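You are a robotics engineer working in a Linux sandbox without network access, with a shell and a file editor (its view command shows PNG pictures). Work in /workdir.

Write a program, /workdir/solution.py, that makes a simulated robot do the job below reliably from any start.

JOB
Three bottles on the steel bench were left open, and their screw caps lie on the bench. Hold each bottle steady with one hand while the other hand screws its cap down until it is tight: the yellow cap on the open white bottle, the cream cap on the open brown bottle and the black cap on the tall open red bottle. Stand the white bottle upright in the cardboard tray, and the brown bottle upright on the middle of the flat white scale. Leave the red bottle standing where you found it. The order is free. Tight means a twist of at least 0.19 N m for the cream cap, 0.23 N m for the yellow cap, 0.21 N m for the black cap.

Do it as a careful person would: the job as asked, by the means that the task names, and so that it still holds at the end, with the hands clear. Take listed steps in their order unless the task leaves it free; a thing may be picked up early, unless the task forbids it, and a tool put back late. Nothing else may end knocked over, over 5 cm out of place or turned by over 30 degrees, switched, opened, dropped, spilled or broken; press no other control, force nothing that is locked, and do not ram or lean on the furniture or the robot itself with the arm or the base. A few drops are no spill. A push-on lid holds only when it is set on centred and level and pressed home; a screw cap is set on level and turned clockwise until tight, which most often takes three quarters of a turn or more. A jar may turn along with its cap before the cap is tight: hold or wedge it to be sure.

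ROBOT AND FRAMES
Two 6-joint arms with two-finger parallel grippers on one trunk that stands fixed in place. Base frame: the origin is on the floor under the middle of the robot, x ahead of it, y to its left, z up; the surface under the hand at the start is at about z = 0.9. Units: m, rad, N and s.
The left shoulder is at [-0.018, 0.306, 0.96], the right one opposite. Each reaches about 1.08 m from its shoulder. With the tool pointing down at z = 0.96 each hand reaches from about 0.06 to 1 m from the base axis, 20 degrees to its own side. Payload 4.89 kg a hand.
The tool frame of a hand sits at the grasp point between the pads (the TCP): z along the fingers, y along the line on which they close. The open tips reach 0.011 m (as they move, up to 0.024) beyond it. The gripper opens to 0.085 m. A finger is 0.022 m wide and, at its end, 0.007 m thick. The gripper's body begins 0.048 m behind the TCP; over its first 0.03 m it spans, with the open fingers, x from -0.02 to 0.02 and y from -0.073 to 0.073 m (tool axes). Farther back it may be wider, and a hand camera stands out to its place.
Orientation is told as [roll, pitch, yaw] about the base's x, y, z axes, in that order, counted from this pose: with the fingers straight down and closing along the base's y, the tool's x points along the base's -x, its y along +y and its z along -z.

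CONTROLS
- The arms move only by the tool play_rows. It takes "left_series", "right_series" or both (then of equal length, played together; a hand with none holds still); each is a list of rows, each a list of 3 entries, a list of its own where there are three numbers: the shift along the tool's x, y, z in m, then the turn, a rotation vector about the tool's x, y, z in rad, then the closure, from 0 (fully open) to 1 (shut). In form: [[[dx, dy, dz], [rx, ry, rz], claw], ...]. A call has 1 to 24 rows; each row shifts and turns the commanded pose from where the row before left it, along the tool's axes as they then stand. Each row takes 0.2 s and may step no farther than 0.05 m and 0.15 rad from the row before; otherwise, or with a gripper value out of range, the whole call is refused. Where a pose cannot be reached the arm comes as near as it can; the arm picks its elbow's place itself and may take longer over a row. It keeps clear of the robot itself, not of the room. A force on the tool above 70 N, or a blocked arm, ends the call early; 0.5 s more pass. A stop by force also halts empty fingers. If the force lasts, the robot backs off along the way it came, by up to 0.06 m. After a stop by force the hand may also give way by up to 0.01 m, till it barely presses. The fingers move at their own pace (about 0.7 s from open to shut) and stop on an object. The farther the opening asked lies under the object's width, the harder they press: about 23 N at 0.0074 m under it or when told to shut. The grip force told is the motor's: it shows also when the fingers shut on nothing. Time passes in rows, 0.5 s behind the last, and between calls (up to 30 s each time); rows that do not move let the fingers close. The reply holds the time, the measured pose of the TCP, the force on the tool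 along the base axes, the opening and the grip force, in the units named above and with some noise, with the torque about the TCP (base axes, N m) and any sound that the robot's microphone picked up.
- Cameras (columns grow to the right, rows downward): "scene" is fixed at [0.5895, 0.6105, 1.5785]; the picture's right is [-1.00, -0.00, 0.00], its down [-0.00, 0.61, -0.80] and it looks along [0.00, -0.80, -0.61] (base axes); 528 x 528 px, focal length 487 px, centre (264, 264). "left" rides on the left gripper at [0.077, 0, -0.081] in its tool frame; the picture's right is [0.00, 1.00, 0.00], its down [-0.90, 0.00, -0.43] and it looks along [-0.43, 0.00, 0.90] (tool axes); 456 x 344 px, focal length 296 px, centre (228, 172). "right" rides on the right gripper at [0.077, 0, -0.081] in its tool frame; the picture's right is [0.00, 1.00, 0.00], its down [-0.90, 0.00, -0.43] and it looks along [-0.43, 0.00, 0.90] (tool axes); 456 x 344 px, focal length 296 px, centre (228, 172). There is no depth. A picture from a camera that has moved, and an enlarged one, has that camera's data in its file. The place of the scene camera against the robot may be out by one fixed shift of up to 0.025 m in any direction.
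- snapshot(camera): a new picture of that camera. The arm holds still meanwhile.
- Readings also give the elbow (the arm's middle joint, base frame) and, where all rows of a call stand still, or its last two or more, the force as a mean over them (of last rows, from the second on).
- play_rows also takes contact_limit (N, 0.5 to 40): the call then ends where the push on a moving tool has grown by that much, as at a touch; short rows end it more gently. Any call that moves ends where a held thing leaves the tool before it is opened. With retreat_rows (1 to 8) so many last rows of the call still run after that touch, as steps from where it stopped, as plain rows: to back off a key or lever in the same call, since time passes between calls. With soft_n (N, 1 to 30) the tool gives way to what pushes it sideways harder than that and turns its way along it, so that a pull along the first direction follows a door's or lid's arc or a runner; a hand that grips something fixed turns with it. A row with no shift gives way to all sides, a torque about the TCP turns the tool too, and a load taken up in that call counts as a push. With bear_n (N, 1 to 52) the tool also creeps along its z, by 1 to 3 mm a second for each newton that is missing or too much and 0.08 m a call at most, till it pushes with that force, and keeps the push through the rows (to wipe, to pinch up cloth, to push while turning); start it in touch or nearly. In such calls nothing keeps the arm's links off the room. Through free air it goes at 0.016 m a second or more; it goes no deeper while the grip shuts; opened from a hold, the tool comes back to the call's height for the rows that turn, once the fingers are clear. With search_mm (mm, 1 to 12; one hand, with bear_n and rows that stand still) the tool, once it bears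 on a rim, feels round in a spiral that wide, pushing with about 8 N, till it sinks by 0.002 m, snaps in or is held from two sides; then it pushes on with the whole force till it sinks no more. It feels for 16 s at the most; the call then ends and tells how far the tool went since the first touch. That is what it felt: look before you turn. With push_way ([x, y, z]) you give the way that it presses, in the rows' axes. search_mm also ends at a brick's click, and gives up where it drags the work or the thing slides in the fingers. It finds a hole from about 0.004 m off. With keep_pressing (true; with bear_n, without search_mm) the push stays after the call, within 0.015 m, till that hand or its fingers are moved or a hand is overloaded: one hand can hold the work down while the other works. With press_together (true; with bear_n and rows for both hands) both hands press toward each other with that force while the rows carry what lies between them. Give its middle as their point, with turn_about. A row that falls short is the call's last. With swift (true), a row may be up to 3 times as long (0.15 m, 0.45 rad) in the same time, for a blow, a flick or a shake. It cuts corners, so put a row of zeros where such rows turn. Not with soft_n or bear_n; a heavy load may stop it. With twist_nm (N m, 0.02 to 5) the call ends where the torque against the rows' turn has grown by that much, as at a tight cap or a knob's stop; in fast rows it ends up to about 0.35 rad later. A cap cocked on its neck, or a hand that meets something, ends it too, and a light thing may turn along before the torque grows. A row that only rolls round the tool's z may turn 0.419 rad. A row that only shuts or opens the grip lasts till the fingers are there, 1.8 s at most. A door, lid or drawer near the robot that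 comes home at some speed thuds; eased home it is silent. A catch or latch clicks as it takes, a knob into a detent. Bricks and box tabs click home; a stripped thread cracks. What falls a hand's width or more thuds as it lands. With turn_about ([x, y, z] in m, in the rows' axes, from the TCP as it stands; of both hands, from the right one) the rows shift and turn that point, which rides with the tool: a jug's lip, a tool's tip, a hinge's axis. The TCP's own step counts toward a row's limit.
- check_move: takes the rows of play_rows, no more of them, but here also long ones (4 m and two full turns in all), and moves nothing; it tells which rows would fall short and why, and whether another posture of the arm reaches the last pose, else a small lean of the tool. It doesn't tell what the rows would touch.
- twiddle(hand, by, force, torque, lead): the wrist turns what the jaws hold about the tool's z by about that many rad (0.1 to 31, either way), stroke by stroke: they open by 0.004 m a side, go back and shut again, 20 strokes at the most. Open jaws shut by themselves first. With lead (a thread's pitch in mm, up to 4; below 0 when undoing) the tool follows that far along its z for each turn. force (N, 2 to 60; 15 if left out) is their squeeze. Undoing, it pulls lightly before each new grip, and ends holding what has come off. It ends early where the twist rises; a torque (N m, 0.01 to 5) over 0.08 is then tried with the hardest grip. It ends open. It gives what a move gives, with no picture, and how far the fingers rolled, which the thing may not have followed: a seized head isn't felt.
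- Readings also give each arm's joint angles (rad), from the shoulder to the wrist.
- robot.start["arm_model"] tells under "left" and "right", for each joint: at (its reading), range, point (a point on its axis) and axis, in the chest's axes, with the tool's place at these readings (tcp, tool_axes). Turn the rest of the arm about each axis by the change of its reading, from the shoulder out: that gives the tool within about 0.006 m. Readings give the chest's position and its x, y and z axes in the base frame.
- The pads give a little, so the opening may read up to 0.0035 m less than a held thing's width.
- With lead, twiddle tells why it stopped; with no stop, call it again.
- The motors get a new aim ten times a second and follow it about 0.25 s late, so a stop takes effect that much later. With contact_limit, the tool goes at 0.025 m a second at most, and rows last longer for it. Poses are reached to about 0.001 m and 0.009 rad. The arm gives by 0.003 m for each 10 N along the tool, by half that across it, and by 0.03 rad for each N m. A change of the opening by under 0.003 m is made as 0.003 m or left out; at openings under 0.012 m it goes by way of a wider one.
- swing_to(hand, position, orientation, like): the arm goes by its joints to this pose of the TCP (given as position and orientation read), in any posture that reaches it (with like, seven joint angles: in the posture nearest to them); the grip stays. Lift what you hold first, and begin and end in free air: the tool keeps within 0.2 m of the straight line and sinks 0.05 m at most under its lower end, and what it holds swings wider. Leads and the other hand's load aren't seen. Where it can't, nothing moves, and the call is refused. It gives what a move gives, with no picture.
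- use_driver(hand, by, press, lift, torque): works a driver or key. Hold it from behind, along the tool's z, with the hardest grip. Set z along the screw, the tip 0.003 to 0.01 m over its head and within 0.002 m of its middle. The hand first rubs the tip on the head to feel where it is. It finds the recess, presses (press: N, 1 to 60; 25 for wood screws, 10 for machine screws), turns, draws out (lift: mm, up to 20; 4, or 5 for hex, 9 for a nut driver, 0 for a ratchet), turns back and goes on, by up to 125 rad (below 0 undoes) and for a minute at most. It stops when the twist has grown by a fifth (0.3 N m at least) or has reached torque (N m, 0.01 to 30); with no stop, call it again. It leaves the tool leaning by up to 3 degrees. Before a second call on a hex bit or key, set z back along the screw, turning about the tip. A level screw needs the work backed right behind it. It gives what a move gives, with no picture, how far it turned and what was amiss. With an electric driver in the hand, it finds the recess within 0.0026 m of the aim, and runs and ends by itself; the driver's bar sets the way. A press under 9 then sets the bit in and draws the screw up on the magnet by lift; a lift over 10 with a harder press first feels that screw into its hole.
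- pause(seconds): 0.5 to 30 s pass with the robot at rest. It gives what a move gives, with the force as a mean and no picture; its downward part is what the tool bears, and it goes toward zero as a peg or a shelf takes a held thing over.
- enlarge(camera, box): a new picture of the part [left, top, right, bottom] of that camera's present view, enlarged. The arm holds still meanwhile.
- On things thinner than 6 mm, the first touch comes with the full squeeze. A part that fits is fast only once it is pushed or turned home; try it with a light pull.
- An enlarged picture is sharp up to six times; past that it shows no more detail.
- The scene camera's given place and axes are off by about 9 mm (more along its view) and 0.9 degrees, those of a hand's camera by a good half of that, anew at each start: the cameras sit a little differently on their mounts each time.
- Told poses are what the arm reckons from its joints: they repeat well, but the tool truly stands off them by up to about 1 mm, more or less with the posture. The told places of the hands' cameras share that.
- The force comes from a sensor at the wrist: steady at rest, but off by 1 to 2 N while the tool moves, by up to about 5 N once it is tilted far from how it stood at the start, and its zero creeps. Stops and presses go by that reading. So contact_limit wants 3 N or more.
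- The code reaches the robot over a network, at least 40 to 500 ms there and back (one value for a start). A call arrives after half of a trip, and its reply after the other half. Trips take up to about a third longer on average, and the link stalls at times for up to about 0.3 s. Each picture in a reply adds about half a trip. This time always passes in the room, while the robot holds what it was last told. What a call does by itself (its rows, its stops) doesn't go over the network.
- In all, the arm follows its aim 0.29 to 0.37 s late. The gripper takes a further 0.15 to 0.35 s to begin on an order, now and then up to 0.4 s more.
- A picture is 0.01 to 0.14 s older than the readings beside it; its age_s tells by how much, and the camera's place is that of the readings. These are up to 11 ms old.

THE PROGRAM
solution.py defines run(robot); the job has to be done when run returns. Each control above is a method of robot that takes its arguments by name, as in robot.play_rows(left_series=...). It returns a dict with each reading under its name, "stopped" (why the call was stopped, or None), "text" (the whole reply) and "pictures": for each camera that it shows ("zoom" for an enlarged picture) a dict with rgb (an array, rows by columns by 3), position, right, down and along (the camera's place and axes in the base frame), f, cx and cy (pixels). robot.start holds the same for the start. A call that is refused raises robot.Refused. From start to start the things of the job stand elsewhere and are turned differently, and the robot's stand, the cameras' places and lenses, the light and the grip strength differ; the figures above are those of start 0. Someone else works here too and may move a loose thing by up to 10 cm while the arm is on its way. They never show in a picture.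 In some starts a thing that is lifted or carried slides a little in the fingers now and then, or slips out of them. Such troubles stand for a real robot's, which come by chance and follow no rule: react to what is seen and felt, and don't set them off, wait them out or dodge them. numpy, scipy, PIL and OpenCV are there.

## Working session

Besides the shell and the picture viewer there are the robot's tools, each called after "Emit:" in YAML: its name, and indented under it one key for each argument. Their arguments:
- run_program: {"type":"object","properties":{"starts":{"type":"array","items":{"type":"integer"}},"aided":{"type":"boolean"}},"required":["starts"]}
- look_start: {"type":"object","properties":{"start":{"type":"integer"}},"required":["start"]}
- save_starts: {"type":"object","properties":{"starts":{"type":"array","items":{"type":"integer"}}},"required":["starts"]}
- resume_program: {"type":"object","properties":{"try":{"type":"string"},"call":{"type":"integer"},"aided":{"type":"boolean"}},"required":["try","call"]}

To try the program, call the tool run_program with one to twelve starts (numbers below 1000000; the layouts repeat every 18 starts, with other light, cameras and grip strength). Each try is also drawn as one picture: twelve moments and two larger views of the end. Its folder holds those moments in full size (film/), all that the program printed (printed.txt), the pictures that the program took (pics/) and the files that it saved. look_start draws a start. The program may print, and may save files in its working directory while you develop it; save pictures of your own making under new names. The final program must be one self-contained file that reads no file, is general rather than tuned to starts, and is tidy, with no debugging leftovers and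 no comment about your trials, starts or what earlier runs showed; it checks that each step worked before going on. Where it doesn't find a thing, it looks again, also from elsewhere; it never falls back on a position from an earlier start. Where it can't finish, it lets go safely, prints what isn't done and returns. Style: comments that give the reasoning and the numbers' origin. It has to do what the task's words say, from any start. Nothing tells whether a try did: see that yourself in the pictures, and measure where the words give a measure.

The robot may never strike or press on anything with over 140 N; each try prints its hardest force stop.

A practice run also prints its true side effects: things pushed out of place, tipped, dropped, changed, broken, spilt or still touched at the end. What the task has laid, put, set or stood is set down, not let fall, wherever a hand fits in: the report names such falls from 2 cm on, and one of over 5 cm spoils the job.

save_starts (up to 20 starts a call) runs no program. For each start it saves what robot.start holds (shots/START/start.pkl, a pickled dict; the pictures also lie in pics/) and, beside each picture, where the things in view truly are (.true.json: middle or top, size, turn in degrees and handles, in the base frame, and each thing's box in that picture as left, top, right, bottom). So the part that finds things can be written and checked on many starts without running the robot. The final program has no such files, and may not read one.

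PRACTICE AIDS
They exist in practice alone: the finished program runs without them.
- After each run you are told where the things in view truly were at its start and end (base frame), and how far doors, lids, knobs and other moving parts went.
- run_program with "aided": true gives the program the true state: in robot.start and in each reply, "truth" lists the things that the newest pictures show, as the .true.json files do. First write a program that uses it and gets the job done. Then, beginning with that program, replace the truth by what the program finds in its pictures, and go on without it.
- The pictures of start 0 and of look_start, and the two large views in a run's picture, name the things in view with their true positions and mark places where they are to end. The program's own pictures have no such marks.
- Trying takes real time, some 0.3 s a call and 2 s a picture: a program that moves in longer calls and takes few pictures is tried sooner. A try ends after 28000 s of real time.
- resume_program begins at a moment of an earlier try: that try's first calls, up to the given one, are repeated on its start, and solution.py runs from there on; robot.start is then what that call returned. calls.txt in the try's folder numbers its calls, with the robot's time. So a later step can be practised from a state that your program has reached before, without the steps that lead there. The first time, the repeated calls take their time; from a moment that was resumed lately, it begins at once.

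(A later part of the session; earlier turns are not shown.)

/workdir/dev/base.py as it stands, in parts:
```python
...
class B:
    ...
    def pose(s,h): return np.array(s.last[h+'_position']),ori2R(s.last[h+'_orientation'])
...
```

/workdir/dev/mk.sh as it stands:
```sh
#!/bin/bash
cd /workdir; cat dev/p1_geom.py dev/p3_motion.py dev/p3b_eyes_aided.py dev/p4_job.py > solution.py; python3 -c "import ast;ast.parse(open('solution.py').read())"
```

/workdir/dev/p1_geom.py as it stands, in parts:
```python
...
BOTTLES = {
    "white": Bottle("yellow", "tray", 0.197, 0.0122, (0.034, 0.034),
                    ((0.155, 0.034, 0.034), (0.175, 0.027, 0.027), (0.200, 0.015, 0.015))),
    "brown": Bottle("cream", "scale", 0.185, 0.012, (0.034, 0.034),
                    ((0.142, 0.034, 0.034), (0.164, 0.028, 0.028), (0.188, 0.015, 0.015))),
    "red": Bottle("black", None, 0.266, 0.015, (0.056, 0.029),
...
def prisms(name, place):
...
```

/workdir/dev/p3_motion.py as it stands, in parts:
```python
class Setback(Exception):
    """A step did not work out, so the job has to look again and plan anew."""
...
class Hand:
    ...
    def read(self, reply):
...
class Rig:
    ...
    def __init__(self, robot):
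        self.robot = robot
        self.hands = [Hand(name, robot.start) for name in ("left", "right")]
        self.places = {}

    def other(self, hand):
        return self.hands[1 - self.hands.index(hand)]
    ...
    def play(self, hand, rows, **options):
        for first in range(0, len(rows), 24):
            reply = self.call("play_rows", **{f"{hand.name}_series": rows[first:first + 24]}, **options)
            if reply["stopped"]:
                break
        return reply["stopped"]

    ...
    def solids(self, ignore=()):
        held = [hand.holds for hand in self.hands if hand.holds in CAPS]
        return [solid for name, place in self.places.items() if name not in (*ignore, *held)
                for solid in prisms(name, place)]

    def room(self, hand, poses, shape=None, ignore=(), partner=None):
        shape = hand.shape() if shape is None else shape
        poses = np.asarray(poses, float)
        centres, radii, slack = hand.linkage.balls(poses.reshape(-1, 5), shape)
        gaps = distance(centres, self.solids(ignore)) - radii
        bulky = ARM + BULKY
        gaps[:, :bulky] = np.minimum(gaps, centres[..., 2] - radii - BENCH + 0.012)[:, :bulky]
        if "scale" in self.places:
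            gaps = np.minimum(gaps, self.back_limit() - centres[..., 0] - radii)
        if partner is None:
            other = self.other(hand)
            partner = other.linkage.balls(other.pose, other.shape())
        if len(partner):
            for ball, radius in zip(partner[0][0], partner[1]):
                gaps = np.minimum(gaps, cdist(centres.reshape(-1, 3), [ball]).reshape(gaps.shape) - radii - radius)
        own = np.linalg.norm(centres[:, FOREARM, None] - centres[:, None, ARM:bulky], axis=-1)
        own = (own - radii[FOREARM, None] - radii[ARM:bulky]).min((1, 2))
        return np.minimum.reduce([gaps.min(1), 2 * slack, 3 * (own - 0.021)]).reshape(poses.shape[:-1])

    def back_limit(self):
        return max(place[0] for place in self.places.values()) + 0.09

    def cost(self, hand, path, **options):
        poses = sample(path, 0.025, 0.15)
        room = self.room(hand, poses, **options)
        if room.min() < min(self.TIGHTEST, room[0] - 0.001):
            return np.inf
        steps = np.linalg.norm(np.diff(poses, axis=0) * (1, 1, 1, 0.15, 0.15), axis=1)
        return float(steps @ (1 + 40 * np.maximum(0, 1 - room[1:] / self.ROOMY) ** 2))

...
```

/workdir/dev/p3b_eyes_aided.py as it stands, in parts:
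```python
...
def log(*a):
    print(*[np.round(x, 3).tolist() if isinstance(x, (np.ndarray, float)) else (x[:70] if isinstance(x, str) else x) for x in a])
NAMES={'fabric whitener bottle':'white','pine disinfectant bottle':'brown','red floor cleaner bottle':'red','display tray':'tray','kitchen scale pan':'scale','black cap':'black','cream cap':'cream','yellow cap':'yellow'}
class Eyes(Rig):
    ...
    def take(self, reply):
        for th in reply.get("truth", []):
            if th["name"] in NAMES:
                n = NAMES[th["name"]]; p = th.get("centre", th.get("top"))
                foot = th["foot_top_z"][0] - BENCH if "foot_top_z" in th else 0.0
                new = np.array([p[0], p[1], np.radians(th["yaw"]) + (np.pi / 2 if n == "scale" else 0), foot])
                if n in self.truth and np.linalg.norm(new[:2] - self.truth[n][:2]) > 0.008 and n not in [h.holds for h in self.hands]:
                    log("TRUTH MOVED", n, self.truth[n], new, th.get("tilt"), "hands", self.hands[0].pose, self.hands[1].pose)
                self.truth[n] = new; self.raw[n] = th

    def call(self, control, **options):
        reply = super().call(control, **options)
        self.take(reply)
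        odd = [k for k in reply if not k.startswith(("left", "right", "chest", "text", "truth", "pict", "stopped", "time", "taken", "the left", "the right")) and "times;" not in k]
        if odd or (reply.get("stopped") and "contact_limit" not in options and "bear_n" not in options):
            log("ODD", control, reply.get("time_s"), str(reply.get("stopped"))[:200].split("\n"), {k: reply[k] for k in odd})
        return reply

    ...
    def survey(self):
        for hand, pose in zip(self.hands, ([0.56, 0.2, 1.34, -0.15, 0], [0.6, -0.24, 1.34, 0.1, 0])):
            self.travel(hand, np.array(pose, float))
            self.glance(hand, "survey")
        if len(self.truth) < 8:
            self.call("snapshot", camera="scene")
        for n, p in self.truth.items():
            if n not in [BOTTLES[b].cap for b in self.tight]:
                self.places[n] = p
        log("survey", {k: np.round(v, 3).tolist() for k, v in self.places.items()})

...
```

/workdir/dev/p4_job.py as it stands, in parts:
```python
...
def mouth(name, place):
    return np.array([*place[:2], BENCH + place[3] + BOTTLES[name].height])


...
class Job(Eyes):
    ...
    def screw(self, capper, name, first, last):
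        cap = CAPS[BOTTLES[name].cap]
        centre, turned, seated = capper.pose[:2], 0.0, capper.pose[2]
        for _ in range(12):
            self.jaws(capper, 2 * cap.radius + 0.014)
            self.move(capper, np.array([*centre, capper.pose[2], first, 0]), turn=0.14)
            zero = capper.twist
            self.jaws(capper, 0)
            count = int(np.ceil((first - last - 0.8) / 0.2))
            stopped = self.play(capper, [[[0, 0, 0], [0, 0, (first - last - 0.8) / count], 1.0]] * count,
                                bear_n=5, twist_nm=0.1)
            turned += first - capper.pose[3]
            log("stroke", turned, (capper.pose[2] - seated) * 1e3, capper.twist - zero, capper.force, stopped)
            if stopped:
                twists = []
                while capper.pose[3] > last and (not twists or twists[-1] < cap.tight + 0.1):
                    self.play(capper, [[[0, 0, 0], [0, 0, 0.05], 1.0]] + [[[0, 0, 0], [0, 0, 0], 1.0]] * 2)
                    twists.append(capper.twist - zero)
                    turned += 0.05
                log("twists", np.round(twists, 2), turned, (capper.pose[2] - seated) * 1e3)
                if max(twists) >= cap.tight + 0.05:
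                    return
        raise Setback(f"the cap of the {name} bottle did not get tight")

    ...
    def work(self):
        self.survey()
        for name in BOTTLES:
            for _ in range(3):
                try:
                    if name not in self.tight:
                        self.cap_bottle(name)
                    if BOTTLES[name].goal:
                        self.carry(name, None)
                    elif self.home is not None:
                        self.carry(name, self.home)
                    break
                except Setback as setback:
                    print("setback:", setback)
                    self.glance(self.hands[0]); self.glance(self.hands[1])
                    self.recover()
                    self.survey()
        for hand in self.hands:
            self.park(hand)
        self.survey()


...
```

```bash
cd /workdir && cat dev/tile.py; python3 dev/tile.py dev/t.png 3 runs/010_start0/v003.png runs/010_start1/v003.png runs/010_start2/v003.png runs/010_start3/v003.png runs/010_start4/v003.png runs/010_start6/v003.png runs/010_start0/v004.png runs/010_start1/v004.png runs/010_start2/v004.png; python3 - <<'EOF'
import pickle,numpy as np
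for i in range(18):
    s=pickle.load(open(f'/workdir/shots/{i}/start.pkl','rb'))
    print(i,np.round(s['pictures']['scene']['position'],2),np.round(s['pictures']['scene']['along'],2),np.round(s['left_position'],2),np.round(s['right_position'],2),np.round(s['chest position'],2), s['pictures']['left']['f'], s['pictures']['left']['rgb'].shape)
EOF
```

```text
import sys,cv2,numpy as np
# tile.py out cols files...
out,cols=sys.argv[1],int(sys.argv[2]); fs=sys.argv[3:]
ims=[cv2.imread(f) for f in fs]
H=max(i.shape[0] for i in ims); W=max(i.shape[1] for i in ims)
rows=(len(ims)+cols-1)//cols
T=np.zeros((rows*H,cols*W,3),np.uint8)
for k,(i,f) in enumerate(zip(ims,fs)):
    i=i.copy(); cv2.putText(i,f.split('/')[-1][:-4],(3,14),0,0.45,(255,0,255),1)
    T[k//cols*H:k//cols*H+i.shape[0],k%cols*W:k%cols*W+i.shape[1]]=i
cv2.imwrite(out,T)
0 [0.59 0.61 1.58] [ 0.   -0.8  -0.61] [0.39 0.03 1.31] [ 0.45 -0.33  1.28] [0.   0.   0.96] 296.5 (344, 456, 3)
1 [ 0.56 -0.71  1.76] [ 0.11  0.7  -0.7 ] [0.37 0.11 1.28] [ 0.34 -0.18  1.32] [-0.   -0.    0.96] 296.5 (344, 456, 3)
2 [0.59 0.63 1.58] [-0.08 -0.8  -0.59] [0.37 0.1  1.34] [ 0.33 -0.2   1.32] [-0.   -0.    0.96] 296.5 (344, 456, 3)
3 [0.99 0.44 1.85] [-0.37 -0.43 -0.83] [0.36 0.14 1.32] [ 0.36 -0.14  1.28] [0.   0.   0.96] 296.5 (344, 456, 3)
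4 [ 0.83 -0.62  1.72] [-0.19  0.66 -0.73] [0.36 0.13 1.28] [ 0.42 -0.21  1.28] [ 0.   -0.    0.96] 296.5 (344, 456, 3)
5 [ 0.79 -0.7   1.61] [-0.23  0.73 -0.65] [0.37 0.1  1.28] [ 0.38 -0.28  1.33] [ 0.   -0.    0.96] 296.5 (344, 456, 3)
6 [ 0.74 -0.58  1.69] [-0.21  0.69 -0.7 ] [0.36 0.14 1.3 ] [ 0.36 -0.14  1.3 ] [-0.   -0.    0.96] 296.5 (344, 456, 3)
7 [0.47 0.59 1.68] [ 0.12 -0.71 -0.69] [0.36 0.13 1.33] [ 0.34 -0.19  1.3 ] [ 0.   -0.    0.96] 296.5 (344, 456, 3)
8 [ 0.72 -0.67  1.77] [-0.08  0.63 -0.77] [0.38 0.07 1.28] [ 0.39 -0.26  1.28] [-0.    0.    0.96] 296.5 (344, 456, 3)
9 [ 0.96 -0.56  1.59] [-0.42  0.66 -0.62] [0.36 0.15 1.3 ] [ 0.36 -0.14  1.28] [ 0.   -0.    0.96] 296.5 (344, 456, 3)
10 [ 0.7  -0.62  1.66] [-0.07  0.75 -0.66] [0.35 0.16 1.28] [ 0.36 -0.15  1.3 ] [-0.   -0.    0.96] 296.5 (344, 456, 3)
11 [ 0.69 -0.55  1.81] [-0.01  0.62 -0.78] [0.37 0.11 1.33] [ 0.43 -0.21  1.28] [-0.   -0.    0.96] 296.5 (344, 456, 3)
12 [ 0.7  -0.63  1.85] [-0.02  0.61 -0.79] [0.38 0.09 1.28] [ 0.4  -0.25  1.28] [0.   0.   0.96] 296.5 (344, 456, 3)
13 [1.09 0.5  1.78] [-0.45 -0.51 -0.74] [0.37 0.1  1.28] [ 0.34 -0.18  1.32] [-0.    0.    0.96] 296.5 (344, 456, 3)
14 [1.05 0.48 1.74] [-0.43 -0.58 -0.7 ] [0.38 0.07 1.31] [ 0.38 -0.28  1.34] [0.   0.   0.96] 296.5 (344, 456, 3)
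15 [0.34 1.18 2.06] [ 0.19 -0.78 -0.59] [0.38 0.07 1.34] [ 0.4  -0.25  1.28] [-0.    0.    0.96] 296.5 (344, 456, 3)
16 [0.84 0.35 1.82] [-0.37 -0.43 -0.83] [0.38 0.09 1.33] [ 0.44 -0.34  1.28] [ 0.   -0.    0.96] 296.5 (344, 456, 3)
17 [ 0.82 -0.74  2.03] [-0.18  0.61 -0.77] [0.35 0.16 1.28] [ 0.36 -0.16  1.28] [0.   0.   0.96] 296.5 (344, 456, 3)
```

View /workdir/dev/t.png

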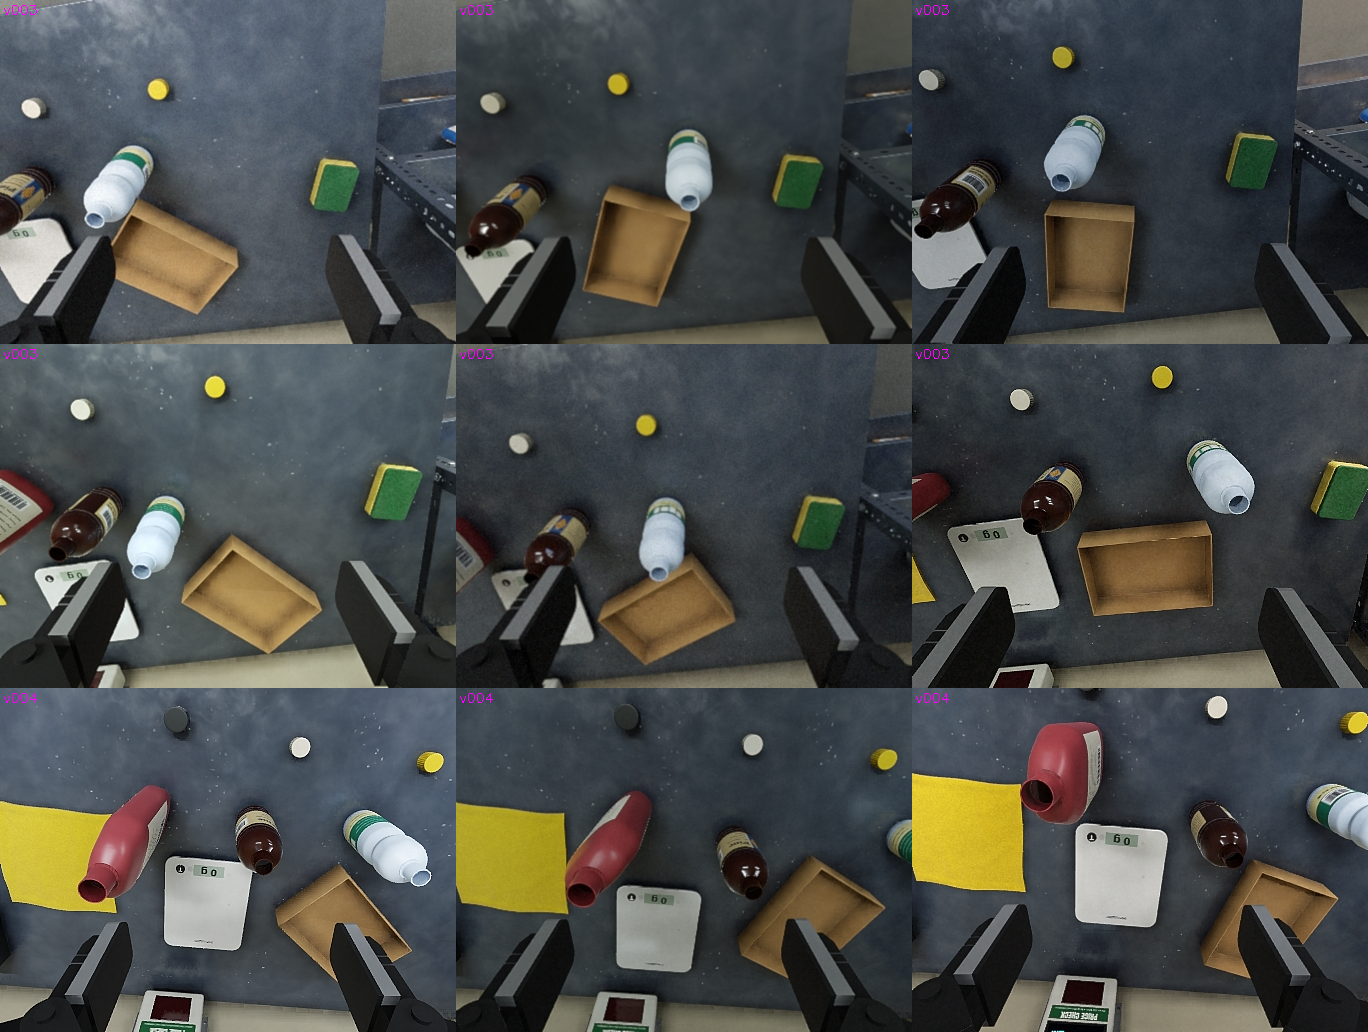

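```bash
cd /workdir && python3 - <<'EOF'
p=open('dev/p3_motion.py').read()
p=p.replace('''        if "scale" in self.places:
            gaps = np.minimum(gaps, self.back_limit() - centres[..., 0] - radii)
''','')
old=p[p.index("    def back_limit"):p.index("    def cost(")]
p=p.replace(old,'''    def fence_in(self):
        xy = np.array([place[:2] for place in self.places.values()])
        (near, right), (far, left) = xy.min(0), xy.max(0)
        self.fence = [(x, y, 0.0, 1.0, 1.0, 0.0, 2.0) for x, y in (
            (far + 1.09, 0.0), (near + 1.13, left + 1.27), (near + 1.13, right - 1.35))]

''')
p=p.replace('''        return [solid for name, place in self.places.items() if name not in (*ignore, *held)
                for solid in prisms(name, place)]''','''        return self.fence + [solid for name, place in self.places.items() if name not in (*ignore, *held)
                             for solid in prisms(name, place)]''')
p=p.replace("        self.places = {}\n","        self.places = {}\n        self.fence = []\n")
open('dev/p3_motion.py','w').write(p)
e=open('dev/p3b_eyes_aided.py').read()
e=e.replace('''    print(*[np.round(x, 3).tolist() if isinstance(x, (np.ndarray, float)) else (x[:70] if isinstance(x, str) else x) for x in a])''','''    with open("log.txt", "a") as f:
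        print(" ".join(str(np.round(x, 3).tolist() if isinstance(x, (np.ndarray, float)) else (x[:70] if isinstance(x, str) else x)) for x in a).replace("np.float64", ""), file=f)''')
e=e.replace('"the left", "the right"))','"the left", "the right", "every row"))')
e=e.replace("and n not in [h.holds for h in self.hands]:","and n not in [h.holds for h in self.hands] + [BOTTLES[b].cap for b in getattr(self, 'tight', ())]:")
e=e.replace('''        log("survey"''','''        if not self.fence: self.fence_in()
        log("survey"''')
open('dev/p3b_eyes_aided.py','w').write(e)
j=open('dev/p4_job.py').read()
old=j[j.index("                while capper.pose[3] > last and"):j.index("        raise Setback(f\"the cap of the {name} bottle did not get tight\")")]
new='''                while len(twists) < 8 and max(twists, default=0.0) < cap.tight + 0.07:
                    self.play(capper, [[[0, 0, 0], [0, 0, 0.05], 1.0]])
                    twists.append(capper.twist - zero)
                    turned += 0.05
                log("twists", np.round(twists, 2), turned, (capper.pose[2] - seated) * 1e3, capper.pose[2] - mouth(name, self.places[name])[2])
                if max(twists) >= cap.tight + 0.04:
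                    return
'''
j=j.replace(old,new).replace("first - last - 0.8","first - last - 0.6")
j=j.replace('''print("setback:", setback)''','''print("setback:", setback); log("SETBACK", str(setback))''')
open('dev/p4_job.py','w').write(j)
EOF
dev/mk.sh; (python3 dev/fake.py 0 1 2 3 4 5 6 7 8 > /tmp/f1.txt 2>&1 &  python3 dev/fake.py 9 10 11 12 13 14 15 16 17 > /tmp/f2.txt 2>&1; wait); cat /tmp/f1.txt /tmp/f2.txt | sed 's/np.float64//g; s/[()]//g' | cut -c1-90 | grep -v "arccos"
```

```text
start 0
    carry plans white [1.87, 'left', 1.1, 0.069, 1.87, 'left', 0.96, 0.069, 1.87, 'right',
    carry plans brown [1.11, 'right', 0.96, 0.032, 2.26, 'right', 0.61, 0.032, 2.26, 'righ
  calls 110 cpu 31.9 {'red', 'white', 'brown'}
start 1
    carry plans white [1.9, 'left', 0.96, 0.069, 1.93, 'right', 0.96, 0.069, 2.0, 'left', 
    carry plans brown [2.31, 'right', 0.61, 0.032, 5.02, 'right', 0.35, 0.032]
  calls 110 cpu 29.4 {'red', 'white', 'brown'}
start 2
    carry plans white [1.91, 'left', 0.96, 0.069, 2.02, 'left', 1.1, 0.069, 3.41, 'left', 
    carry plans brown [0.76, 'left', 0.96, 0.032, 0.76, 'left', 1.1, 0.032, 2.26, 'right',
  calls 120 cpu 28.1 {'red', 'white', 'brown'}
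start 3
    carry plans white [1.98, 'left', 0.96, 0.069, 2.08, 'left', 1.1, 0.069, 3.4, 'left', 0
    carry plans brown [0.81, 'left', 0.96, 0.032, 0.82, 'left', 1.1, 0.032, 2.31, 'right',
  calls 110 cpu 33.6 {'red', 'white', 'brown'}
start 4
    carry plans white [1.93, 'left', 0.96, 0.069, 1.93, 'left', 1.1, 0.069, 3.38, 'left', 
    carry plans brown [0.79, 'left', 0.96, 0.032, 0.83, 'left', 1.1, 0.032, 2.29, 'right',
  calls 110 cpu 29.5 {'red', 'white', 'brown'}
start 5
    carry plans white [1.9, 'left', 0.96, 0.069, 1.91, 'left', 1.1, 0.069, 3.37, 'left', 0
    carry plans brown [0.81, 'left', 0.96, 0.032, 0.81, 'left', 1.1, 0.032, 2.31, 'right',
  calls 127 cpu 31.1 {'red', 'white', 'brown'}
start 6
    carry plans white [1.89, 'left', 0.96, 0.069, 1.92, 'left', 1.1, 0.069, 3.39, 'left', 
    carry plans brown [0.81, 'left', 1.1, 0.032, 0.81, 'left', 0.96, 0.032, 2.31, 'right',
  calls 110 cpu 24.3 {'red', 'white', 'brown'}
start 7
    carry plans white [1.88, 'left', 0.96, 0.069, 1.97, 'left', 1.1, 0.069, 3.42, 'left', 
    carry plans brown [0.76, 'left', 1.1, 0.032, 0.77, 'left', 0.96, 0.032, 0.85, 'right',
  calls 110 cpu 29.3 {'red', 'white', 'brown'}
start 8
    carry plans white [1.93, 'left', 0.96, 0.069, 1.96, 'left', 1.1, 0.069, 3.48, 'left', 
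    carry plans brown [2.35, 'right', 0.61, 0.032, 2.35, 'right', 0.35, 0.032]
  calls 110 cpu 35.2 {'red', 'white', 'brown'}
start 9
    carry plans white [1.95, 'left', 0.96, 0.069, 2.06, 'left', 1.1, 0.069, 3.45, 'left', 
    carry plans brown [0.9, 'left', 1.1, 0.032, 0.9, 'left', 0.96, 0.032, 2.4, 'right', 0.
  calls 120 cpu 33.4 {'white', 'brown', 'red'}
start 10
    carry plans white [1.9, 'left', 0.96, 0.069, 1.9, 'left', 1.1, 0.069, 3.46, 'left', 0.
    carry plans brown [0.81, 'left', 1.1, 0.032, 0.81, 'left', 0.96, 0.032, 2.31, 'left', 
  calls 130 cpu 32.2 {'white', 'brown', 'red'}
start 11
    carry plans white [1.88, 'left', 0.96, 0.069, 1.88, 'left', 1.1, 0.069, 3.41, 'left', 
    carry plans brown [2.34, 'right', 0.61, 0.032]
  calls 111 cpu 26.9 {'white', 'brown', 'red'}
start 12
    carry plans white [1.94, 'left', 0.96, 0.069, 1.94, 'left', 1.1, 0.069]
    carry plans brown [2.42, 'right', 0.61, 0.032]
  calls 110 cpu 33.6 {'white', 'brown', 'red'}
start 13
    carry plans white [1.93, 'left', 0.96, 0.069, 1.95, 'left', 1.1, 0.069, 3.41, 'left', 
    carry plans brown [0.81, 'left', 0.96, 0.032, 0.85, 'left', 1.1, 0.032, 2.31, 'right',
  calls 130 cpu 33.6 {'white', 'brown', 'red'}
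start 14
    carry plans white [1.88, 'left', 0.96, 0.069, 1.97, 'left', 1.1, 0.069, 5.04, 'right',
    carry plans brown [2.08, 'left', 1.1, 0.032, 2.28, 'right', 0.61, 0.032, 2.34, 'right'
  calls 122 cpu 32.6 {'white', 'brown', 'red'}
start 15
    carry plans white [1.94, 'left', 0.96, 0.069, 1.96, 'left', 1.1, 0.069]
    carry plans brown [0.95, 'left', 1.1, 0.032, 2.27, 'right', 0.61, 0.032, 2.33, 'right'
  calls 117 cpu 29.2 {'white', 'brown', 'red'}
start 16
    carry plans white [1.87, 'left', 0.96, 0.069, 1.87, 'left', 1.1, 0.069, 2.08, 'right',
    carry plans brown [0.76, 'left', 0.96, 0.032, 0.76, 'left', 1.1, 0.032, 2.26, 'left', 
  calls 120 cpu 35.6 {'white', 'brown', 'red'}
start 17
    carry plans white [1.92, 'left', 0.96, 0.069, 1.92, 'left', 1.1, 0.069, 3.42, 'left', 
    carry plans brown [0.82, 'left', 0.96, 0.032, 0.89, 'left', 1.1, 0.032, 2.32, 'right',
  calls 110 cpu 30.7 {'white', 'brown', 'red'}
```

Emit:
run_program:
  starts: [7,8,9,10,11,12,13,14,15,16,17,19]
  aided: true

```text
start 7: the program ran to its end; ended at 381 s after 200 calls; force stops 0; side effects: none; picture: runs/011_start7/film.png
truly, at the start (base frame, m): fabric whitener bottle middle [0.695, 0.066, 0.998], turned 98.0 degrees; pine disinfectant bottle middle [0.692, -0.064, 0.992], turned -64.0 degrees; red floor cleaner bottle middle [0.644, -0.329, 1.033], turned -2.0 degrees; display tray top [0.902, 0.117, 0.904], turned 59.0 degrees; kitchen scale pan top [0.878, -0.176, 0.918], turned -90.0 degrees; black cap middle [0.48, -0.28, 0.914], turned -90.0 degrees; cream cap middle [0.5, -0.08, 0.909], turned -90.0 degrees; yellow cap middle [0.5, 0.14, 0.911], turned -90.0 degrees
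truly, at the end (base frame, m): fabric whitener bottle middle [0.903, 0.116, 1.002], turned 111.0 degrees; pine disinfectant bottle middle [0.879, -0.176, 1.01], turned -64.0 degrees; red floor cleaner bottle middle [0.644, -0.329, 1.033], turned -2.0 degrees; display tray top [0.902, 0.117, 0.904], turned 59.0 degrees; kitchen scale pan top [0.878, -0.176, 0.918], turned -90.0 degrees; black cap middle [0.644, -0.329, 1.156], turned -12.0 degrees; cream cap middle [0.879, -0.176, 1.097], turned 5.0 degrees; yellow cap middle [0.903, 0.116, 1.094], turned -16.0 degrees
truly, parts that move: kitchen scale tare button slides from 0 (shut) to 2 (open) mm: -0 at the start, -0 to -0 on the way, -0 at the end; price checker switch turns from 8 (shut) to -8 (open) degrees: -8 at the start, -8 to -8 on the way, -8 at the end; printer power switch turns from 8 (shut) to -8 (open) degrees: 8 at the start, 8 to 8 on the way, 8 at the end

start 8: the program ran to its end; ended at 391 s after 238 calls; force stops 0; side effects: none; picture: runs/011_start8/film.png
truly, at the start (base frame, m): fabric whitener bottle middle [0.631, 0.061, 0.998], turned 51.0 degrees; pine disinfectant bottle middle [0.645, -0.1, 0.992], turned 156.0 degrees; red floor cleaner bottle middle [0.705, -0.289, 1.033], turned 116.0 degrees; display tray top [0.91, 0.051, 0.904], turned -140.0 degrees; kitchen scale pan top [0.912, -0.26, 0.918], turned -90.0 degrees; black cap middle [0.48, -0.33, 0.914], turned -90.0 degrees; yellow cap middle [0.5, 0.09, 0.911], turned -90.0 degrees; cream cap middle [0.5, -0.13, 0.909], turned -90.0 degrees
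truly, at the end (base frame, m): fabric whitener bottle middle [0.909, 0.052, 1.002], turned 47.0 degrees; pine disinfectant bottle middle [0.912, -0.259, 1.01], turned 155.0 degrees; red floor cleaner bottle middle [0.705, -0.289, 1.033], turned 116.0 degrees; display tray top [0.91, 0.051, 0.904], turned -140.0 degrees; kitchen scale pan top [0.912, -0.26, 0.918], turned -90.0 degrees; black cap middle [0.705, -0.289, 1.156], turned -15.0 degrees; cream cap middle [0.912, -0.259, 1.097], turned 7.0 degrees
truly, parts that move: kitchen scale tare button slides from 0 (shut) to 2 (open) mm: -0 at the start, -0 to -0 on the way, -0 at the end
setback: the right hand fell short (stopped in row 7 (right hand): the held thing left the tool; the commanded pose is now the measured one)

start 9: the program ran to its end; ended at 381 s after 218 calls; force stops 0; side effects: none; picture: runs/011_start9/film.png
truly, at the start (base frame, m): fabric whitener bottle middle [0.64, 0.334, 0.998], turned 150.0 degrees; pine disinfectant bottle middle [0.658, 0.12, 0.992], turned 38.0 degrees; red floor cleaner bottle middle [0.586, -0.18, 1.033], turned 0.0 degrees; display tray top [0.886, 0.159, 0.904], turned -109.0 degrees; kitchen scale pan top [0.824, -0.11, 0.918], turned -90.0 degrees; black cap middle [0.48, -0.18, 0.914], turned -90.0 degrees; yellow cap middle [0.5, 0.24, 0.911], turned -90.0 degrees; cream cap middle [0.5, 0.02, 0.909], turned -90.0 degrees
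truly, at the end (base frame, m): fabric whitener bottle middle [0.887, 0.158, 1.002], turned 147.0 degrees; pine disinfectant bottle middle [0.825, -0.11, 1.01], turned 37.0 degrees; red floor cleaner bottle middle [0.586, -0.18, 1.033], turned 0.0 degrees; display tray top [0.886, 0.159, 0.904], turned -109.0 degrees; kitchen scale pan top [0.824, -0.11, 0.918], turned -90.0 degrees; black cap middle [0.586, -0.18, 1.156], turned -3.0 degrees; cream cap middle [0.825, -0.11, 1.097], turned -26.0 degrees; yellow cap middle [0.887, 0.158, 1.094], turned -10.0 degrees; kitchen scale tare button middle [0.72, -0.165, 0.919], slid to -0.0 (shut 0.0, open 0.002)
truly, parts that move: kitchen scale tare button slides from 0 (shut) to 2 (open) mm: -0 at the start, -0 to -0 on the way, -0 at the end; price checker switch turns from 8 (shut) to -8 (open) degrees: -8 at the start, -8 to -8 on the way, -8 at the end

start 10: the program ran to its end; ended at 399 s after 232 calls; force stops 0; side effects: none; picture: runs/011_start10/film.png
truly, at the start (base frame, m): fabric whitener bottle middle [0.692, 0.173, 0.998], turned 162.0 degrees; pine disinfectant bottle middle [0.622, 0.02, 0.992], turned -90.0 degrees; red floor cleaner bottle middle [0.622, -0.18, 1.033], turned 0.0 degrees; display tray top [0.94, 0.18, 0.904], turned -43.0 degrees; kitchen scale pan top [0.86, -0.11, 0.918], turned -90.0 degrees; yellow cap middle [0.55, 0.24, 0.911], turned -90.0 degrees; black cap middle [0.53, -0.18, 0.914], turned -90.0 degrees; cream cap middle [0.55, 0.02, 0.909], turned -90.0 degrees
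truly, at the end (base frame, m): fabric whitener bottle middle [0.941, 0.18, 1.002], turned 167.0 degrees; pine disinfectant bottle middle [0.861, -0.109, 1.01], turned -91.0 degrees; red floor cleaner bottle middle [0.622, -0.18, 1.033], turned 0.0 degrees; display tray top [0.94, 0.18, 0.904], turned -43.0 degrees; black cap middle [0.622, -0.18, 1.156], turned -44.0 degrees; cream cap middle [0.861, -0.109, 1.097], turned -1.0 degrees
truly, parts that move: kitchen scale tare button slides from 0 (shut) to 2 (open) mm: -0 at the start, -0 to -0 on the way, -0 at the end; price checker switch turns from 8 (shut) to -8 (open) degrees: -8 at the start, -8 to -8 on the way, -8 at the end

start 11: the program ran to its end; ended at 394 s after 209 calls; force stops 0; side effects: none; picture: runs/011_start11/film.png
truly, at the start (base frame, m): fabric whitener bottle middle [0.74, 0.17, 0.998], turned -90.0 degrees; pine disinfectant bottle middle [0.74, -0.03, 0.992], turned -90.0 degrees; red floor cleaner bottle middle [0.74, -0.23, 1.033], turned 0.0 degrees; display tray top [0.96, 0.1, 0.904], turned 0.0 degrees; kitchen scale pan top [0.978, -0.16, 0.918], turned -90.0 degrees; black cap middle [0.58, -0.23, 0.914], turned -90.0 degrees; cream cap middle [0.6, -0.03, 0.909], turned -90.0 degrees
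truly, at the end (base frame, m): fabric whitener bottle middle [0.96, 0.1, 1.002], turned -93.0 degrees; pine disinfectant bottle middle [0.977, -0.159, 1.01], turned -92.0 degrees; red floor cleaner bottle middle [0.74, -0.231, 1.033], turned 0.0 degrees; display tray top [0.96, 0.1, 0.904], turned 0.0 degrees; kitchen scale pan top [0.978, -0.16, 0.918], turned -90.0 degrees; black cap middle [0.74, -0.231, 1.156], turned 0.0 degrees
truly, parts that move: top bench drawer slides from 0 (shut) to 400 (open) mm: 0 at the start, 0 to 0 on the way, 0 at the end; kitchen scale tare button slides from 0 (shut) to 2 (open) mm: -0 at the start, -0 to -0 on the way, -0 at the end; price checker switch turns from 8 (shut) to -8 (open) degrees: -8 at the start, -8 to -8 on the way, -8 at the end

start 12: the program ran to its end; ended at 398 s after 206 calls; force stops 0; side effects: none; picture: runs/011_start12/film.png
truly, at the start (base frame, m): fabric whitener bottle middle [0.697, 0.158, 0.998], turned -54.0 degrees; pine disinfectant bottle middle [0.678, -0.15, 0.992], turned 50.0 degrees; red floor cleaner bottle middle [0.677, -0.358, 1.033], turned -71.0 degrees; display tray top [0.953, 0.033, 0.904], turned 163.0 degrees; kitchen scale pan top [0.985, -0.26, 0.918], turned -90.0 degrees; black cap middle [0.53, -0.33, 0.914], turned -90.0 degrees; yellow cap middle [0.55, 0.09, 0.911], turned -90.0 degrees; cream cap middle [0.55, -0.13, 0.909], turned -90.0 degrees
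truly, at the end (base frame, m): fabric whitener bottle middle [0.954, 0.032, 1.002], turned -58.0 degrees; pine disinfectant bottle middle [0.985, -0.26, 1.01], turned 50.0 degrees; red floor cleaner bottle middle [0.677, -0.358, 1.033], turned -71.0 degrees; display tray top [0.953, 0.033, 0.904], turned 163.0 degrees; kitchen scale pan top [0.985, -0.26, 0.918], turned -90.0 degrees; black cap middle [0.677, -0.358, 1.156], turned -24.0 degrees
truly, parts that move: kitchen scale tare button slides from 0 (shut) to 2 (open) mm: -0 at the start, -0 to -0 on the way, -0 at the end; price checker switch turns from 8 (shut) to -8 (open) degrees: -8 at the start, -8 to -8 on the way, -8 at the end

start 13: the program ran to its end; ended at 445 s after 232 calls; force stops 0; side effects: none; picture: runs/011_start13/film.png
truly, at the start (base frame, m): fabric whitener bottle middle [0.727, 0.099, 0.998], turned 64.0 degrees; pine disinfectant bottle middle [0.674, -0.03, 0.992], turned -90.0 degrees; red floor cleaner bottle middle [0.674, -0.23, 1.033], turned 0.0 degrees; display tray top [0.943, 0.198, 0.904], turned 42.0 degrees; kitchen scale pan top [0.912, -0.16, 0.918], turned -90.0 degrees; yellow cap middle [0.6, 0.19, 0.911], turned -90.0 degrees; cream cap middle [0.6, -0.03, 0.909], turned -90.0 degrees
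truly, at the end (base frame, m): fabric whitener bottle middle [0.944, 0.197, 1.002], turned 83.0 degrees; pine disinfectant bottle middle [0.912, -0.16, 1.01], turned -91.0 degrees; red floor cleaner bottle middle [0.674, -0.231, 1.033], turned 0.0 degrees; display tray top [0.943, 0.198, 0.904], turned 42.0 degrees; black cap middle [0.674, -0.231, 1.156], turned 38.0 degrees; cream cap middle [0.912, -0.16, 1.097], turned 42.0 degrees
truly, parts that move: kitchen scale tare button slides from 0 (shut) to 2 (open) mm: -0 at the start, -0 to -0 on the way, -0 at the end; top bench drawer slides from 0 (shut) to 400 (open) mm: 0 at the start, 0 to 0 on the way, 0 at the end; price checker switch turns from 8 (shut) to -8 (open) degrees: -8 at the start, -8 to -8 on the way, -8 at the end

start 14: the program crashed; ended at 157 s after 92 calls; force stops 0; side effects: none; picture: runs/011_start14/film.png
truly, at the start (base frame, m): fabric whitener bottle middle [0.739, 0.049, 0.998], turned -46.0 degrees; pine disinfectant bottle middle [0.735, -0.184, 0.992], turned -41.0 degrees; red floor cleaner bottle middle [0.692, -0.28, 1.033], turned 0.0 degrees; display tray top [0.972, 0.069, 0.904], turned 120.0 degrees; kitchen scale pan top [0.93, -0.21, 0.918], turned -90.0 degrees
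truly, at the end (base frame, m): fabric whitener bottle middle [0.973, 0.068, 1.002], turned -51.0 degrees; pine disinfectant bottle middle [0.735, -0.184, 0.992], turned -41.0 degrees; red floor cleaner bottle middle [0.692, -0.28, 1.033], turned 0.0 degrees; kitchen scale pan top [0.93, -0.21, 0.918], turned -90.0 degrees; kitchen scale tare button middle [0.826, -0.265, 0.919], slid to -0.0 (shut 0.0, open 0.002); cream cap middle [0.6, -0.08, 0.909], turned -90.0 degrees; black cap middle [0.58, -0.28, 0.914], turned -90.0 degrees; kitchen scale middle [0.912, -0.21, 0.909], turned -90.0 degrees; yellow cap middle [0.973, 0.068, 1.094], turned -26.0 degrees; cardboard display tray middle [0.972, 0.069, 0.927], turned 119.0 degrees; microfibre cloth middle [0.86, -0.507, 0.903], its own corners [[0.749, -0.392, 0.903], [0.744, -0.61, 0.904], [0.964, -0.617, 0.903], [0.969, -0.399, 0.904]], 100% lying open
truly, parts that move: kitchen scale tare button slides from 0 (shut) to 2 (open) mm: -0 at the start, -0 to -0 on the way, -0 at the end; price checker switch turns from 8 (shut) to -8 (open) degrees: -8 at the start, -8 to -8 on the way, -8 at the end
Traceback (most recent call last):
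  File "solution.py", line 855, in run
    Job(robot).work()
    ~~~~~~~~~~~~~~~^^
  File "solution.py", line 838, in work
    self.cap_bottle(name)
    ~~~~~~~~~~~~~~~^^^^^^
  File "solution.py", line 692, in cap_bottle
    self.fetch_cap(capper, cap)
    ~~~~~~~~~~~~~~^^^^^^^^^^^^^
  File "solution.py", line 532, in fetch_cap
    if self.cap_grips(hand, cap, self.places[cap], 0.0)[1] >= 0.012:
                                 ~~~~~~~~~~~^^^^^
KeyError: 'cream'

start 15: the program ran to its end; ended at 352 s after 209 calls; force stops 0; side effects: none; picture: runs/011_start15/film.png
truly, at the start (base frame, m): fabric whitener bottle middle [0.68, -0.012, 0.998], turned -76.0 degrees; pine disinfectant bottle middle [0.691, -0.127, 0.992], turned 142.0 degrees; red floor cleaner bottle middle [0.643, -0.33, 1.033], turned 0.0 degrees; display tray top [0.958, -0.023, 0.904], turned -53.0 degrees; kitchen scale pan top [0.881, -0.26, 0.918], turned -90.0 degrees; black cap middle [0.53, -0.33, 0.914], turned -90.0 degrees; cream cap middle [0.55, -0.13, 0.909], turned -90.0 degrees
truly, at the end (base frame, m): fabric whitener bottle middle [0.957, -0.024, 1.002], turned -59.0 degrees; pine disinfectant bottle middle [0.881, -0.261, 1.01], turned 141.0 degrees; red floor cleaner bottle middle [0.643, -0.33, 1.033], turned 0.0 degrees; display tray top [0.958, -0.023, 0.904], turned -53.0 degrees; kitchen scale pan top [0.881, -0.26, 0.918], turned -90.0 degrees; black cap middle [0.643, -0.33, 1.156], turned -17.0 degrees; cream cap middle [0.881, -0.261, 1.097], turned 9.0 degrees
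truly, parts that move: kitchen scale tare button slides from 0 (shut) to 2 (open) mm: -0 at the start, -0 to -0 on the way, -0 at the end; top bench drawer slides from 0 (shut) to 400 (open) mm: 0 at the start, 0 to 0 on the way, 0 at the end; middle bench drawer slides from 0 (shut) to 400 (open) mm: 0 at the start, 0 to 0 on the way, 0 at the end; price checker switch turns from 8 (shut) to -8 (open) degrees: -8 at the start, -8 to -8 on the way, -8 at the end; left cupboard door turns from 0 (shut) to 100 (open) degrees: 0 at the start, 0 to 0 on the way, 0 at the end

start 16: the program ran to its end; ended at 424 s after 220 calls; force stops 0; side effects: none; picture: runs/011_start16/film.png
truly, at the start (base frame, m): fabric whitener bottle middle [0.579, 0.068, 0.998], turned 44.0 degrees; pine disinfectant bottle middle [0.591, -0.101, 0.992], turned 138.0 degrees; red floor cleaner bottle middle [0.542, -0.28, 1.033], turned 0.0 degrees; display tray top [0.795, 0.088, 0.904], turned -43.0 degrees; kitchen scale pan top [0.78, -0.21, 0.918], turned -90.0 degrees; black cap middle [0.43, -0.28, 0.914], turned -90.0 degrees; yellow cap middle [0.45, 0.14, 0.911], turned -90.0 degrees; kitchen scale tare button middle [0.676, -0.265, 0.919], slid to -0.0 (shut 0.0, open 0.002); cream cap middle [0.45, -0.08, 0.909], turned -90.0 degrees
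truly, at the end (base frame, m): fabric whitener bottle middle [0.793, 0.089, 1.002], turned 41.0 degrees; pine disinfectant bottle middle [0.78, -0.21, 1.01], turned 139.0 degrees; red floor cleaner bottle middle [0.542, -0.279, 1.033], turned 0.0 degrees; display tray top [0.795, 0.088, 0.904], turned -43.0 degrees; kitchen scale pan top [0.78, -0.21, 0.918], turned -90.0 degrees; black cap middle [0.542, -0.279, 1.156], turned -9.0 degrees; cream cap middle [0.78, -0.21, 1.097], turned 14.0 degrees; yellow cap middle [0.793, 0.089, 1.094], turned -33.0 degrees; kitchen scale tare button middle [0.676, -0.265, 0.919], slid to -0.0 (shut 0.0, open 0.002)
truly, parts that move: kitchen scale tare button slides from 0 (shut) to 2 (open) mm: -0 at the start, -0 to -0 on the way, -0 at the end; left cupboard door turns from 0 (shut) to 100 (open) degrees: 0 at the start, 0 to 0 on the way, 0 at the end

start 17: the program ran to its end; ended at 365 s after 202 calls; force stops 0; side effects: none; picture: runs/011_start17/film.png
truly, at the start (base frame, m): fabric whitener bottle middle [0.592, 0.187, 0.998], turned 30.0 degrees; pine disinfectant bottle middle [0.628, 0.058, 0.992], turned 105.0 degrees; red floor cleaner bottle middle [0.653, -0.167, 1.033], turned 150.0 degrees; display tray top [0.866, 0.199, 0.904], turned 166.0 degrees; kitchen scale pan top [0.857, -0.11, 0.918], turned -90.0 degrees; black cap middle [0.43, -0.18, 0.914], turned -90.0 degrees; yellow cap middle [0.45, 0.24, 0.911], turned -90.0 degrees; cream cap middle [0.45, 0.02, 0.909], turned -90.0 degrees
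truly, at the end (base frame, m): fabric whitener bottle middle [0.866, 0.199, 1.002], turned 34.0 degrees; pine disinfectant bottle middle [0.857, -0.111, 1.01], turned 101.0 degrees; red floor cleaner bottle middle [0.653, -0.167, 1.033], turned 149.0 degrees; display tray top [0.866, 0.199, 0.904], turned 166.0 degrees; black cap middle [0.653, -0.167, 1.156], turned 6.0 degrees; cream cap middle [0.857, -0.111, 1.097], turned -31.0 degrees; yellow cap middle [0.866, 0.199, 1.094], turned -19.0 degrees
truly, parts that move: kitchen scale tare button slides from 0 (shut) to 2 (open) mm: -0 at the start, -0 to -0 on the way, -0 at the end; price checker switch turns from 8 (shut) to -8 (open) degrees: -8 at the start, -8 to -8 on the way, -8 at the end

start 19: the program ran to its end; ended at 361 s after 204 calls; force stops 0; side effects: none; picture: runs/011_start19/film.png
truly, at the start (base frame, m): fabric whitener bottle middle [0.679, 0.187, 0.998], turned 105.0 degrees; pine disinfectant bottle middle [0.722, -0.13, 0.992], turned -90.0 degrees; red floor cleaner bottle middle [0.694, -0.332, 1.033], turned 140.0 degrees; display tray top [0.88, 0.046, 0.904], turned -116.0 degrees; kitchen scale pan top [0.96, -0.26, 0.918], turned -90.0 degrees; yellow cap middle [0.55, 0.09, 0.911], turned -90.0 degrees
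truly, at the end (base frame, m): fabric whitener bottle middle [0.881, 0.044, 1.002], turned 108.0 degrees; pine disinfectant bottle middle [0.96, -0.261, 1.01], turned -91.0 degrees; red floor cleaner bottle middle [0.694, -0.332, 1.033], turned 140.0 degrees; display tray top [0.88, 0.046, 0.904], turned -116.0 degrees; kitchen scale pan top [0.96, -0.26, 0.918], turned -90.0 degrees; black cap middle [0.694, -0.332, 1.156], turned -17.0 degrees; yellow cap middle [0.881, 0.044, 1.094], turned -14.0 degrees; cream cap middle [0.96, -0.261, 1.097], turned 5.0 degrees
truly, parts that move: kitchen scale tare button slides from 0 (shut) to 2 (open) mm: -0 at the start, -0 to -0 on the way, -0 at the end
```

```bash
cd /workdir; grep "TRUTH MOVED\|SETBACK\|CHECK\|ODD\|no vantage\|^bear" runs/011_start*/log.txt | cut -c10-260; echo; grep -B6 -A8 SETBACK runs/011_start8/log.txt | cut -c1-220; grep -h "^twists" runs/011*/log.txt | cut -c7-; grep -h "^hold white" runs/011*/log.txt | cut -c1-40 | tr '\n' ' '
```

```text
start10/log.txt:bear {} None [-0.5, 0.1, -0.1, 5.268, -3.0] [0.2, 0.79, 6.43]
start10/log.txt:bear {'search_mm': 6} stopped in row 4 (right hand): it sank and bears again, or is held fro [-1.2, -0.6, -19.5, -4.738, -10.0] [0.42, 0.63, 6.12]
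start13/log.txt:bear {} None [0.3, -0.1, -13.4, 6.477, 7.0] [-0.2, 0.35, 0.06]
start13/log.txt:bear {} None [-0.2, 0.1, -0.4, 4.6, -3.0] [-0.08, -0.5, 6.69]
start13/log.txt:bear {'search_mm': 6} stopped in row 4 (right hand): it sank and bears again, or is held fro [-2.5, 1.1, -11.2, -0.409, 0.0] [0.07, -0.3, 7.11]
start13/log.txt:bear {} None [0.5, 0.3, 0.2, 6.889, -2.0] [0.33, 0.09, 6.2]
start13/log.txt:bear {'search_mm': 6} stopped in row 4 (right hand): it sank and bears again, or is held fro [-2.0, 1.3, -19.2, 8.848, -7.0] [-0.04, -0.06, 6.45]
start15/log.txt:bear {} None [0.1, 0.5, -0.5, 3.2, 2.0] [0.18, 0.11, 6.63]
start15/log.txt:bear {'search_mm': 6} stopped in row 4 (right hand): it sank and bears again, or is held fro [-1.0, 1.3, -10.5, 1.21, 3.0] [-1.09, 0.17, 6.7]
start16/log.txt:bear {} None [-0.2, 0.3, -3.3, 2.675, -2.0] [0.01, 0.03, 5.26]
start16/log.txt:bear {'search_mm': 6} None [-0.4, 0.9, -19.5, 9.652, -3.0] [0.43, -0.42, 7.77]
start19/log.txt:bear {} None [0.3, 0.3, -12.5, 5.823, -3.0] [-0.23, -0.3, 0.13]
start7/log.txt:bear {} None [0.4, -0.2, -5.0, 0.206, 0.0] [-0.92, -0.57, 1.81]
start8/log.txt:ODD play_rows 239.4 ['stopped in row 7 (right hand): the held thing left the tool; the commanded pose is now the measured one'] {}
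start8/log.txt:SETBACK the right hand fell short (stopped in row 7 (right hand): the held thi
start8/log.txt:bear {} None [0.5, 0.3, -0.4, 0.814, 2.0] [0.55, 0.05, 7.37]
start8/log.txt:bear {'search_mm': 6} stopped in row 4 (right hand): it sank and bears again, or is held fro [-0.5, 0.4, -19.6, 0.814, 0.0] [-0.04, 0.17, 4.89]

stroke 7.525 -6.7 -0.15 [-0.4, -0.2, -0.5] stopped in row 15 (right hand): the torque grew by the amount asked; t
twists [0.18, 0.22, 0.24, 0.3] 7.725 -6.8 0.01
carry plans brown [(2.35, 'right', (0.61), (0.032)), (2.35, 'right', (0.35), (0.032))]
carried brown -4.8 0.03 None
  held brown rel [6.1, -8.7, -106.6] tilt 0 w 0.03
ODD play_rows 239.4 ['stopped in row 7 (right hand): the held thing left the tool; the commanded pose is now the measured one'] {}
SETBACK the right hand fell short (stopped in row 7 (right hand): the held thi
  held brown rel [-38.4, 20.7, -139.0] tilt 0 w 0.0
survey {'white': [0.909, 0.052, 0.82, 0.004], 'brown': [0.7, -0.133, 2.723, 0.0], 'red': [0.705, -0.289, 2.025, 0.0], 'tray': [0.91, 0.051, -2.443, 0.0], 'scale': [0.912, -0.26, 0.0, 0.0], 'black': [0.48, -0.33, -1.571, 
carry plans brown [(2.29, 'right', (0.35), (0.032)), (2.29, 'right', (0.61), (0.032))]
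carried brown -5.4 0.03 None
  held brown rel [5.4, -1.3, -104.5] tilt 1 w 0.03
carried brown -4.4 0.03 None
  held brown rel [5.7, -2.4, -105.1] tilt 0 w 0.03
carried brown -4.5 0.03 None
 [0.21, 0.27, 0.3, 0.36] 7.736 -6.6 0.008
 [0.2, 0.26] 7.685 -6.9 0.01
 [0.17, 0.17, 0.25, 0.26, 0.33] 7.757 -6.6 0.001
 [0.21, 0.26, 0.29, 0.36] 7.732 -7.2 0.006
 [0.18, 0.25, 0.3] 7.663 -7.1 0.01
 [0.17, 0.21, 0.23, 0.31] 7.725 -7.7 0.0
 [0.22, 0.25, 0.27, 0.35] 7.712 -6.7 0.006
 [0.19, 0.17, 0.21, 0.27] 7.76 -7.0 0.01
 [0.22, 0.26, 0.31] 7.679 -7.0 0.001
 [0.2, 0.23, 0.3, 0.33] 7.67 -7.2 0.007
 [0.15, 0.19, 0.21, 0.26] 7.678 -6.7 0.01
 [0.19, 0.22, 0.28, 0.31] 7.732 -6.6 0.002
 [0.24, 0.28, 0.32] 7.72 -7.0 0.006
 [0.23, 0.28, 0.29, 0.4] 7.76 -6.8 0.007
 [0.18, 0.19, 0.26] 7.701 -7.5 0.01
 [0.21, 0.26, 0.29] 7.692 -5.5 0.002
 [0.16, 0.23, 0.3, 0.33] 7.673 -6.9 0.007
 [0.17, 0.2, 0.25, 0.28] 7.767 -6.3 0.01
 [0.18, 0.22, 0.27, 0.31] 7.693 -7.9 0.0
 [0.25, 0.27, 0.35] 7.692 -6.4 0.008
 [0.18, 0.24, 0.26] 7.687 -6.6 0.011
 [0.2, 0.23, 0.26, 0.3] 7.735 -7.1 0.001
 [0.18, 0.24, 0.28, 0.33] 7.729 -7.0 0.007
 [0.17, 0.2, 0.22, 0.26] 7.727 -7.0 0.01
 [0.21, 0.25, 0.29] 7.651 -5.9 0.009
 [0.22, 0.28, 0.31] 7.715 -7.3 0.007
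 [0.21, 0.26] 7.665 -7.2 0.009
 [0.2, 0.24, 0.29] 7.68 -7.5 0.015
 [0.19, 0.2, 0.27, 0.3, 0.34] 7.799 -6.5 0.007
 [0.18, 0.22, 0.24, 0.3] 7.725 -6.8 0.01
 [0.21, 0.24, 0.27, 0.32] 7.717 -7.5 0.0
 [0.2, 0.25, 0.33] 7.684 -6.6 0.007
 [0.2, 0.25, 0.29] 7.708 -7.3 0.01
 [0.17, 0.24, 0.27, 0.32] 7.655 -7.0 0.001
hold white right 0.067 28.8 29.0 [0.684, hold white right 0.066 28.0 27.8 [0.735, hold white right 0.067 42.0 41.9 [0.693, hold white right 0.066 27.1 26.8 [0.724, hold white right 0.068 43.5 43.9 [0.736, hold white left 0.067 41.1 42.4 [0.677,  hold white right 0.068 33.4 33.9 [0.576, hold white right 0.067 24.1 23.6 [0.589, hold white right 0.068 23.8 23.9 [0.676, hold white right 0.067 28.7 28.8 [0.692, hold white right 0.068 31.8 31.6 [0.628, hold white right 0.067 44.8 44.9 [0.637, 
```

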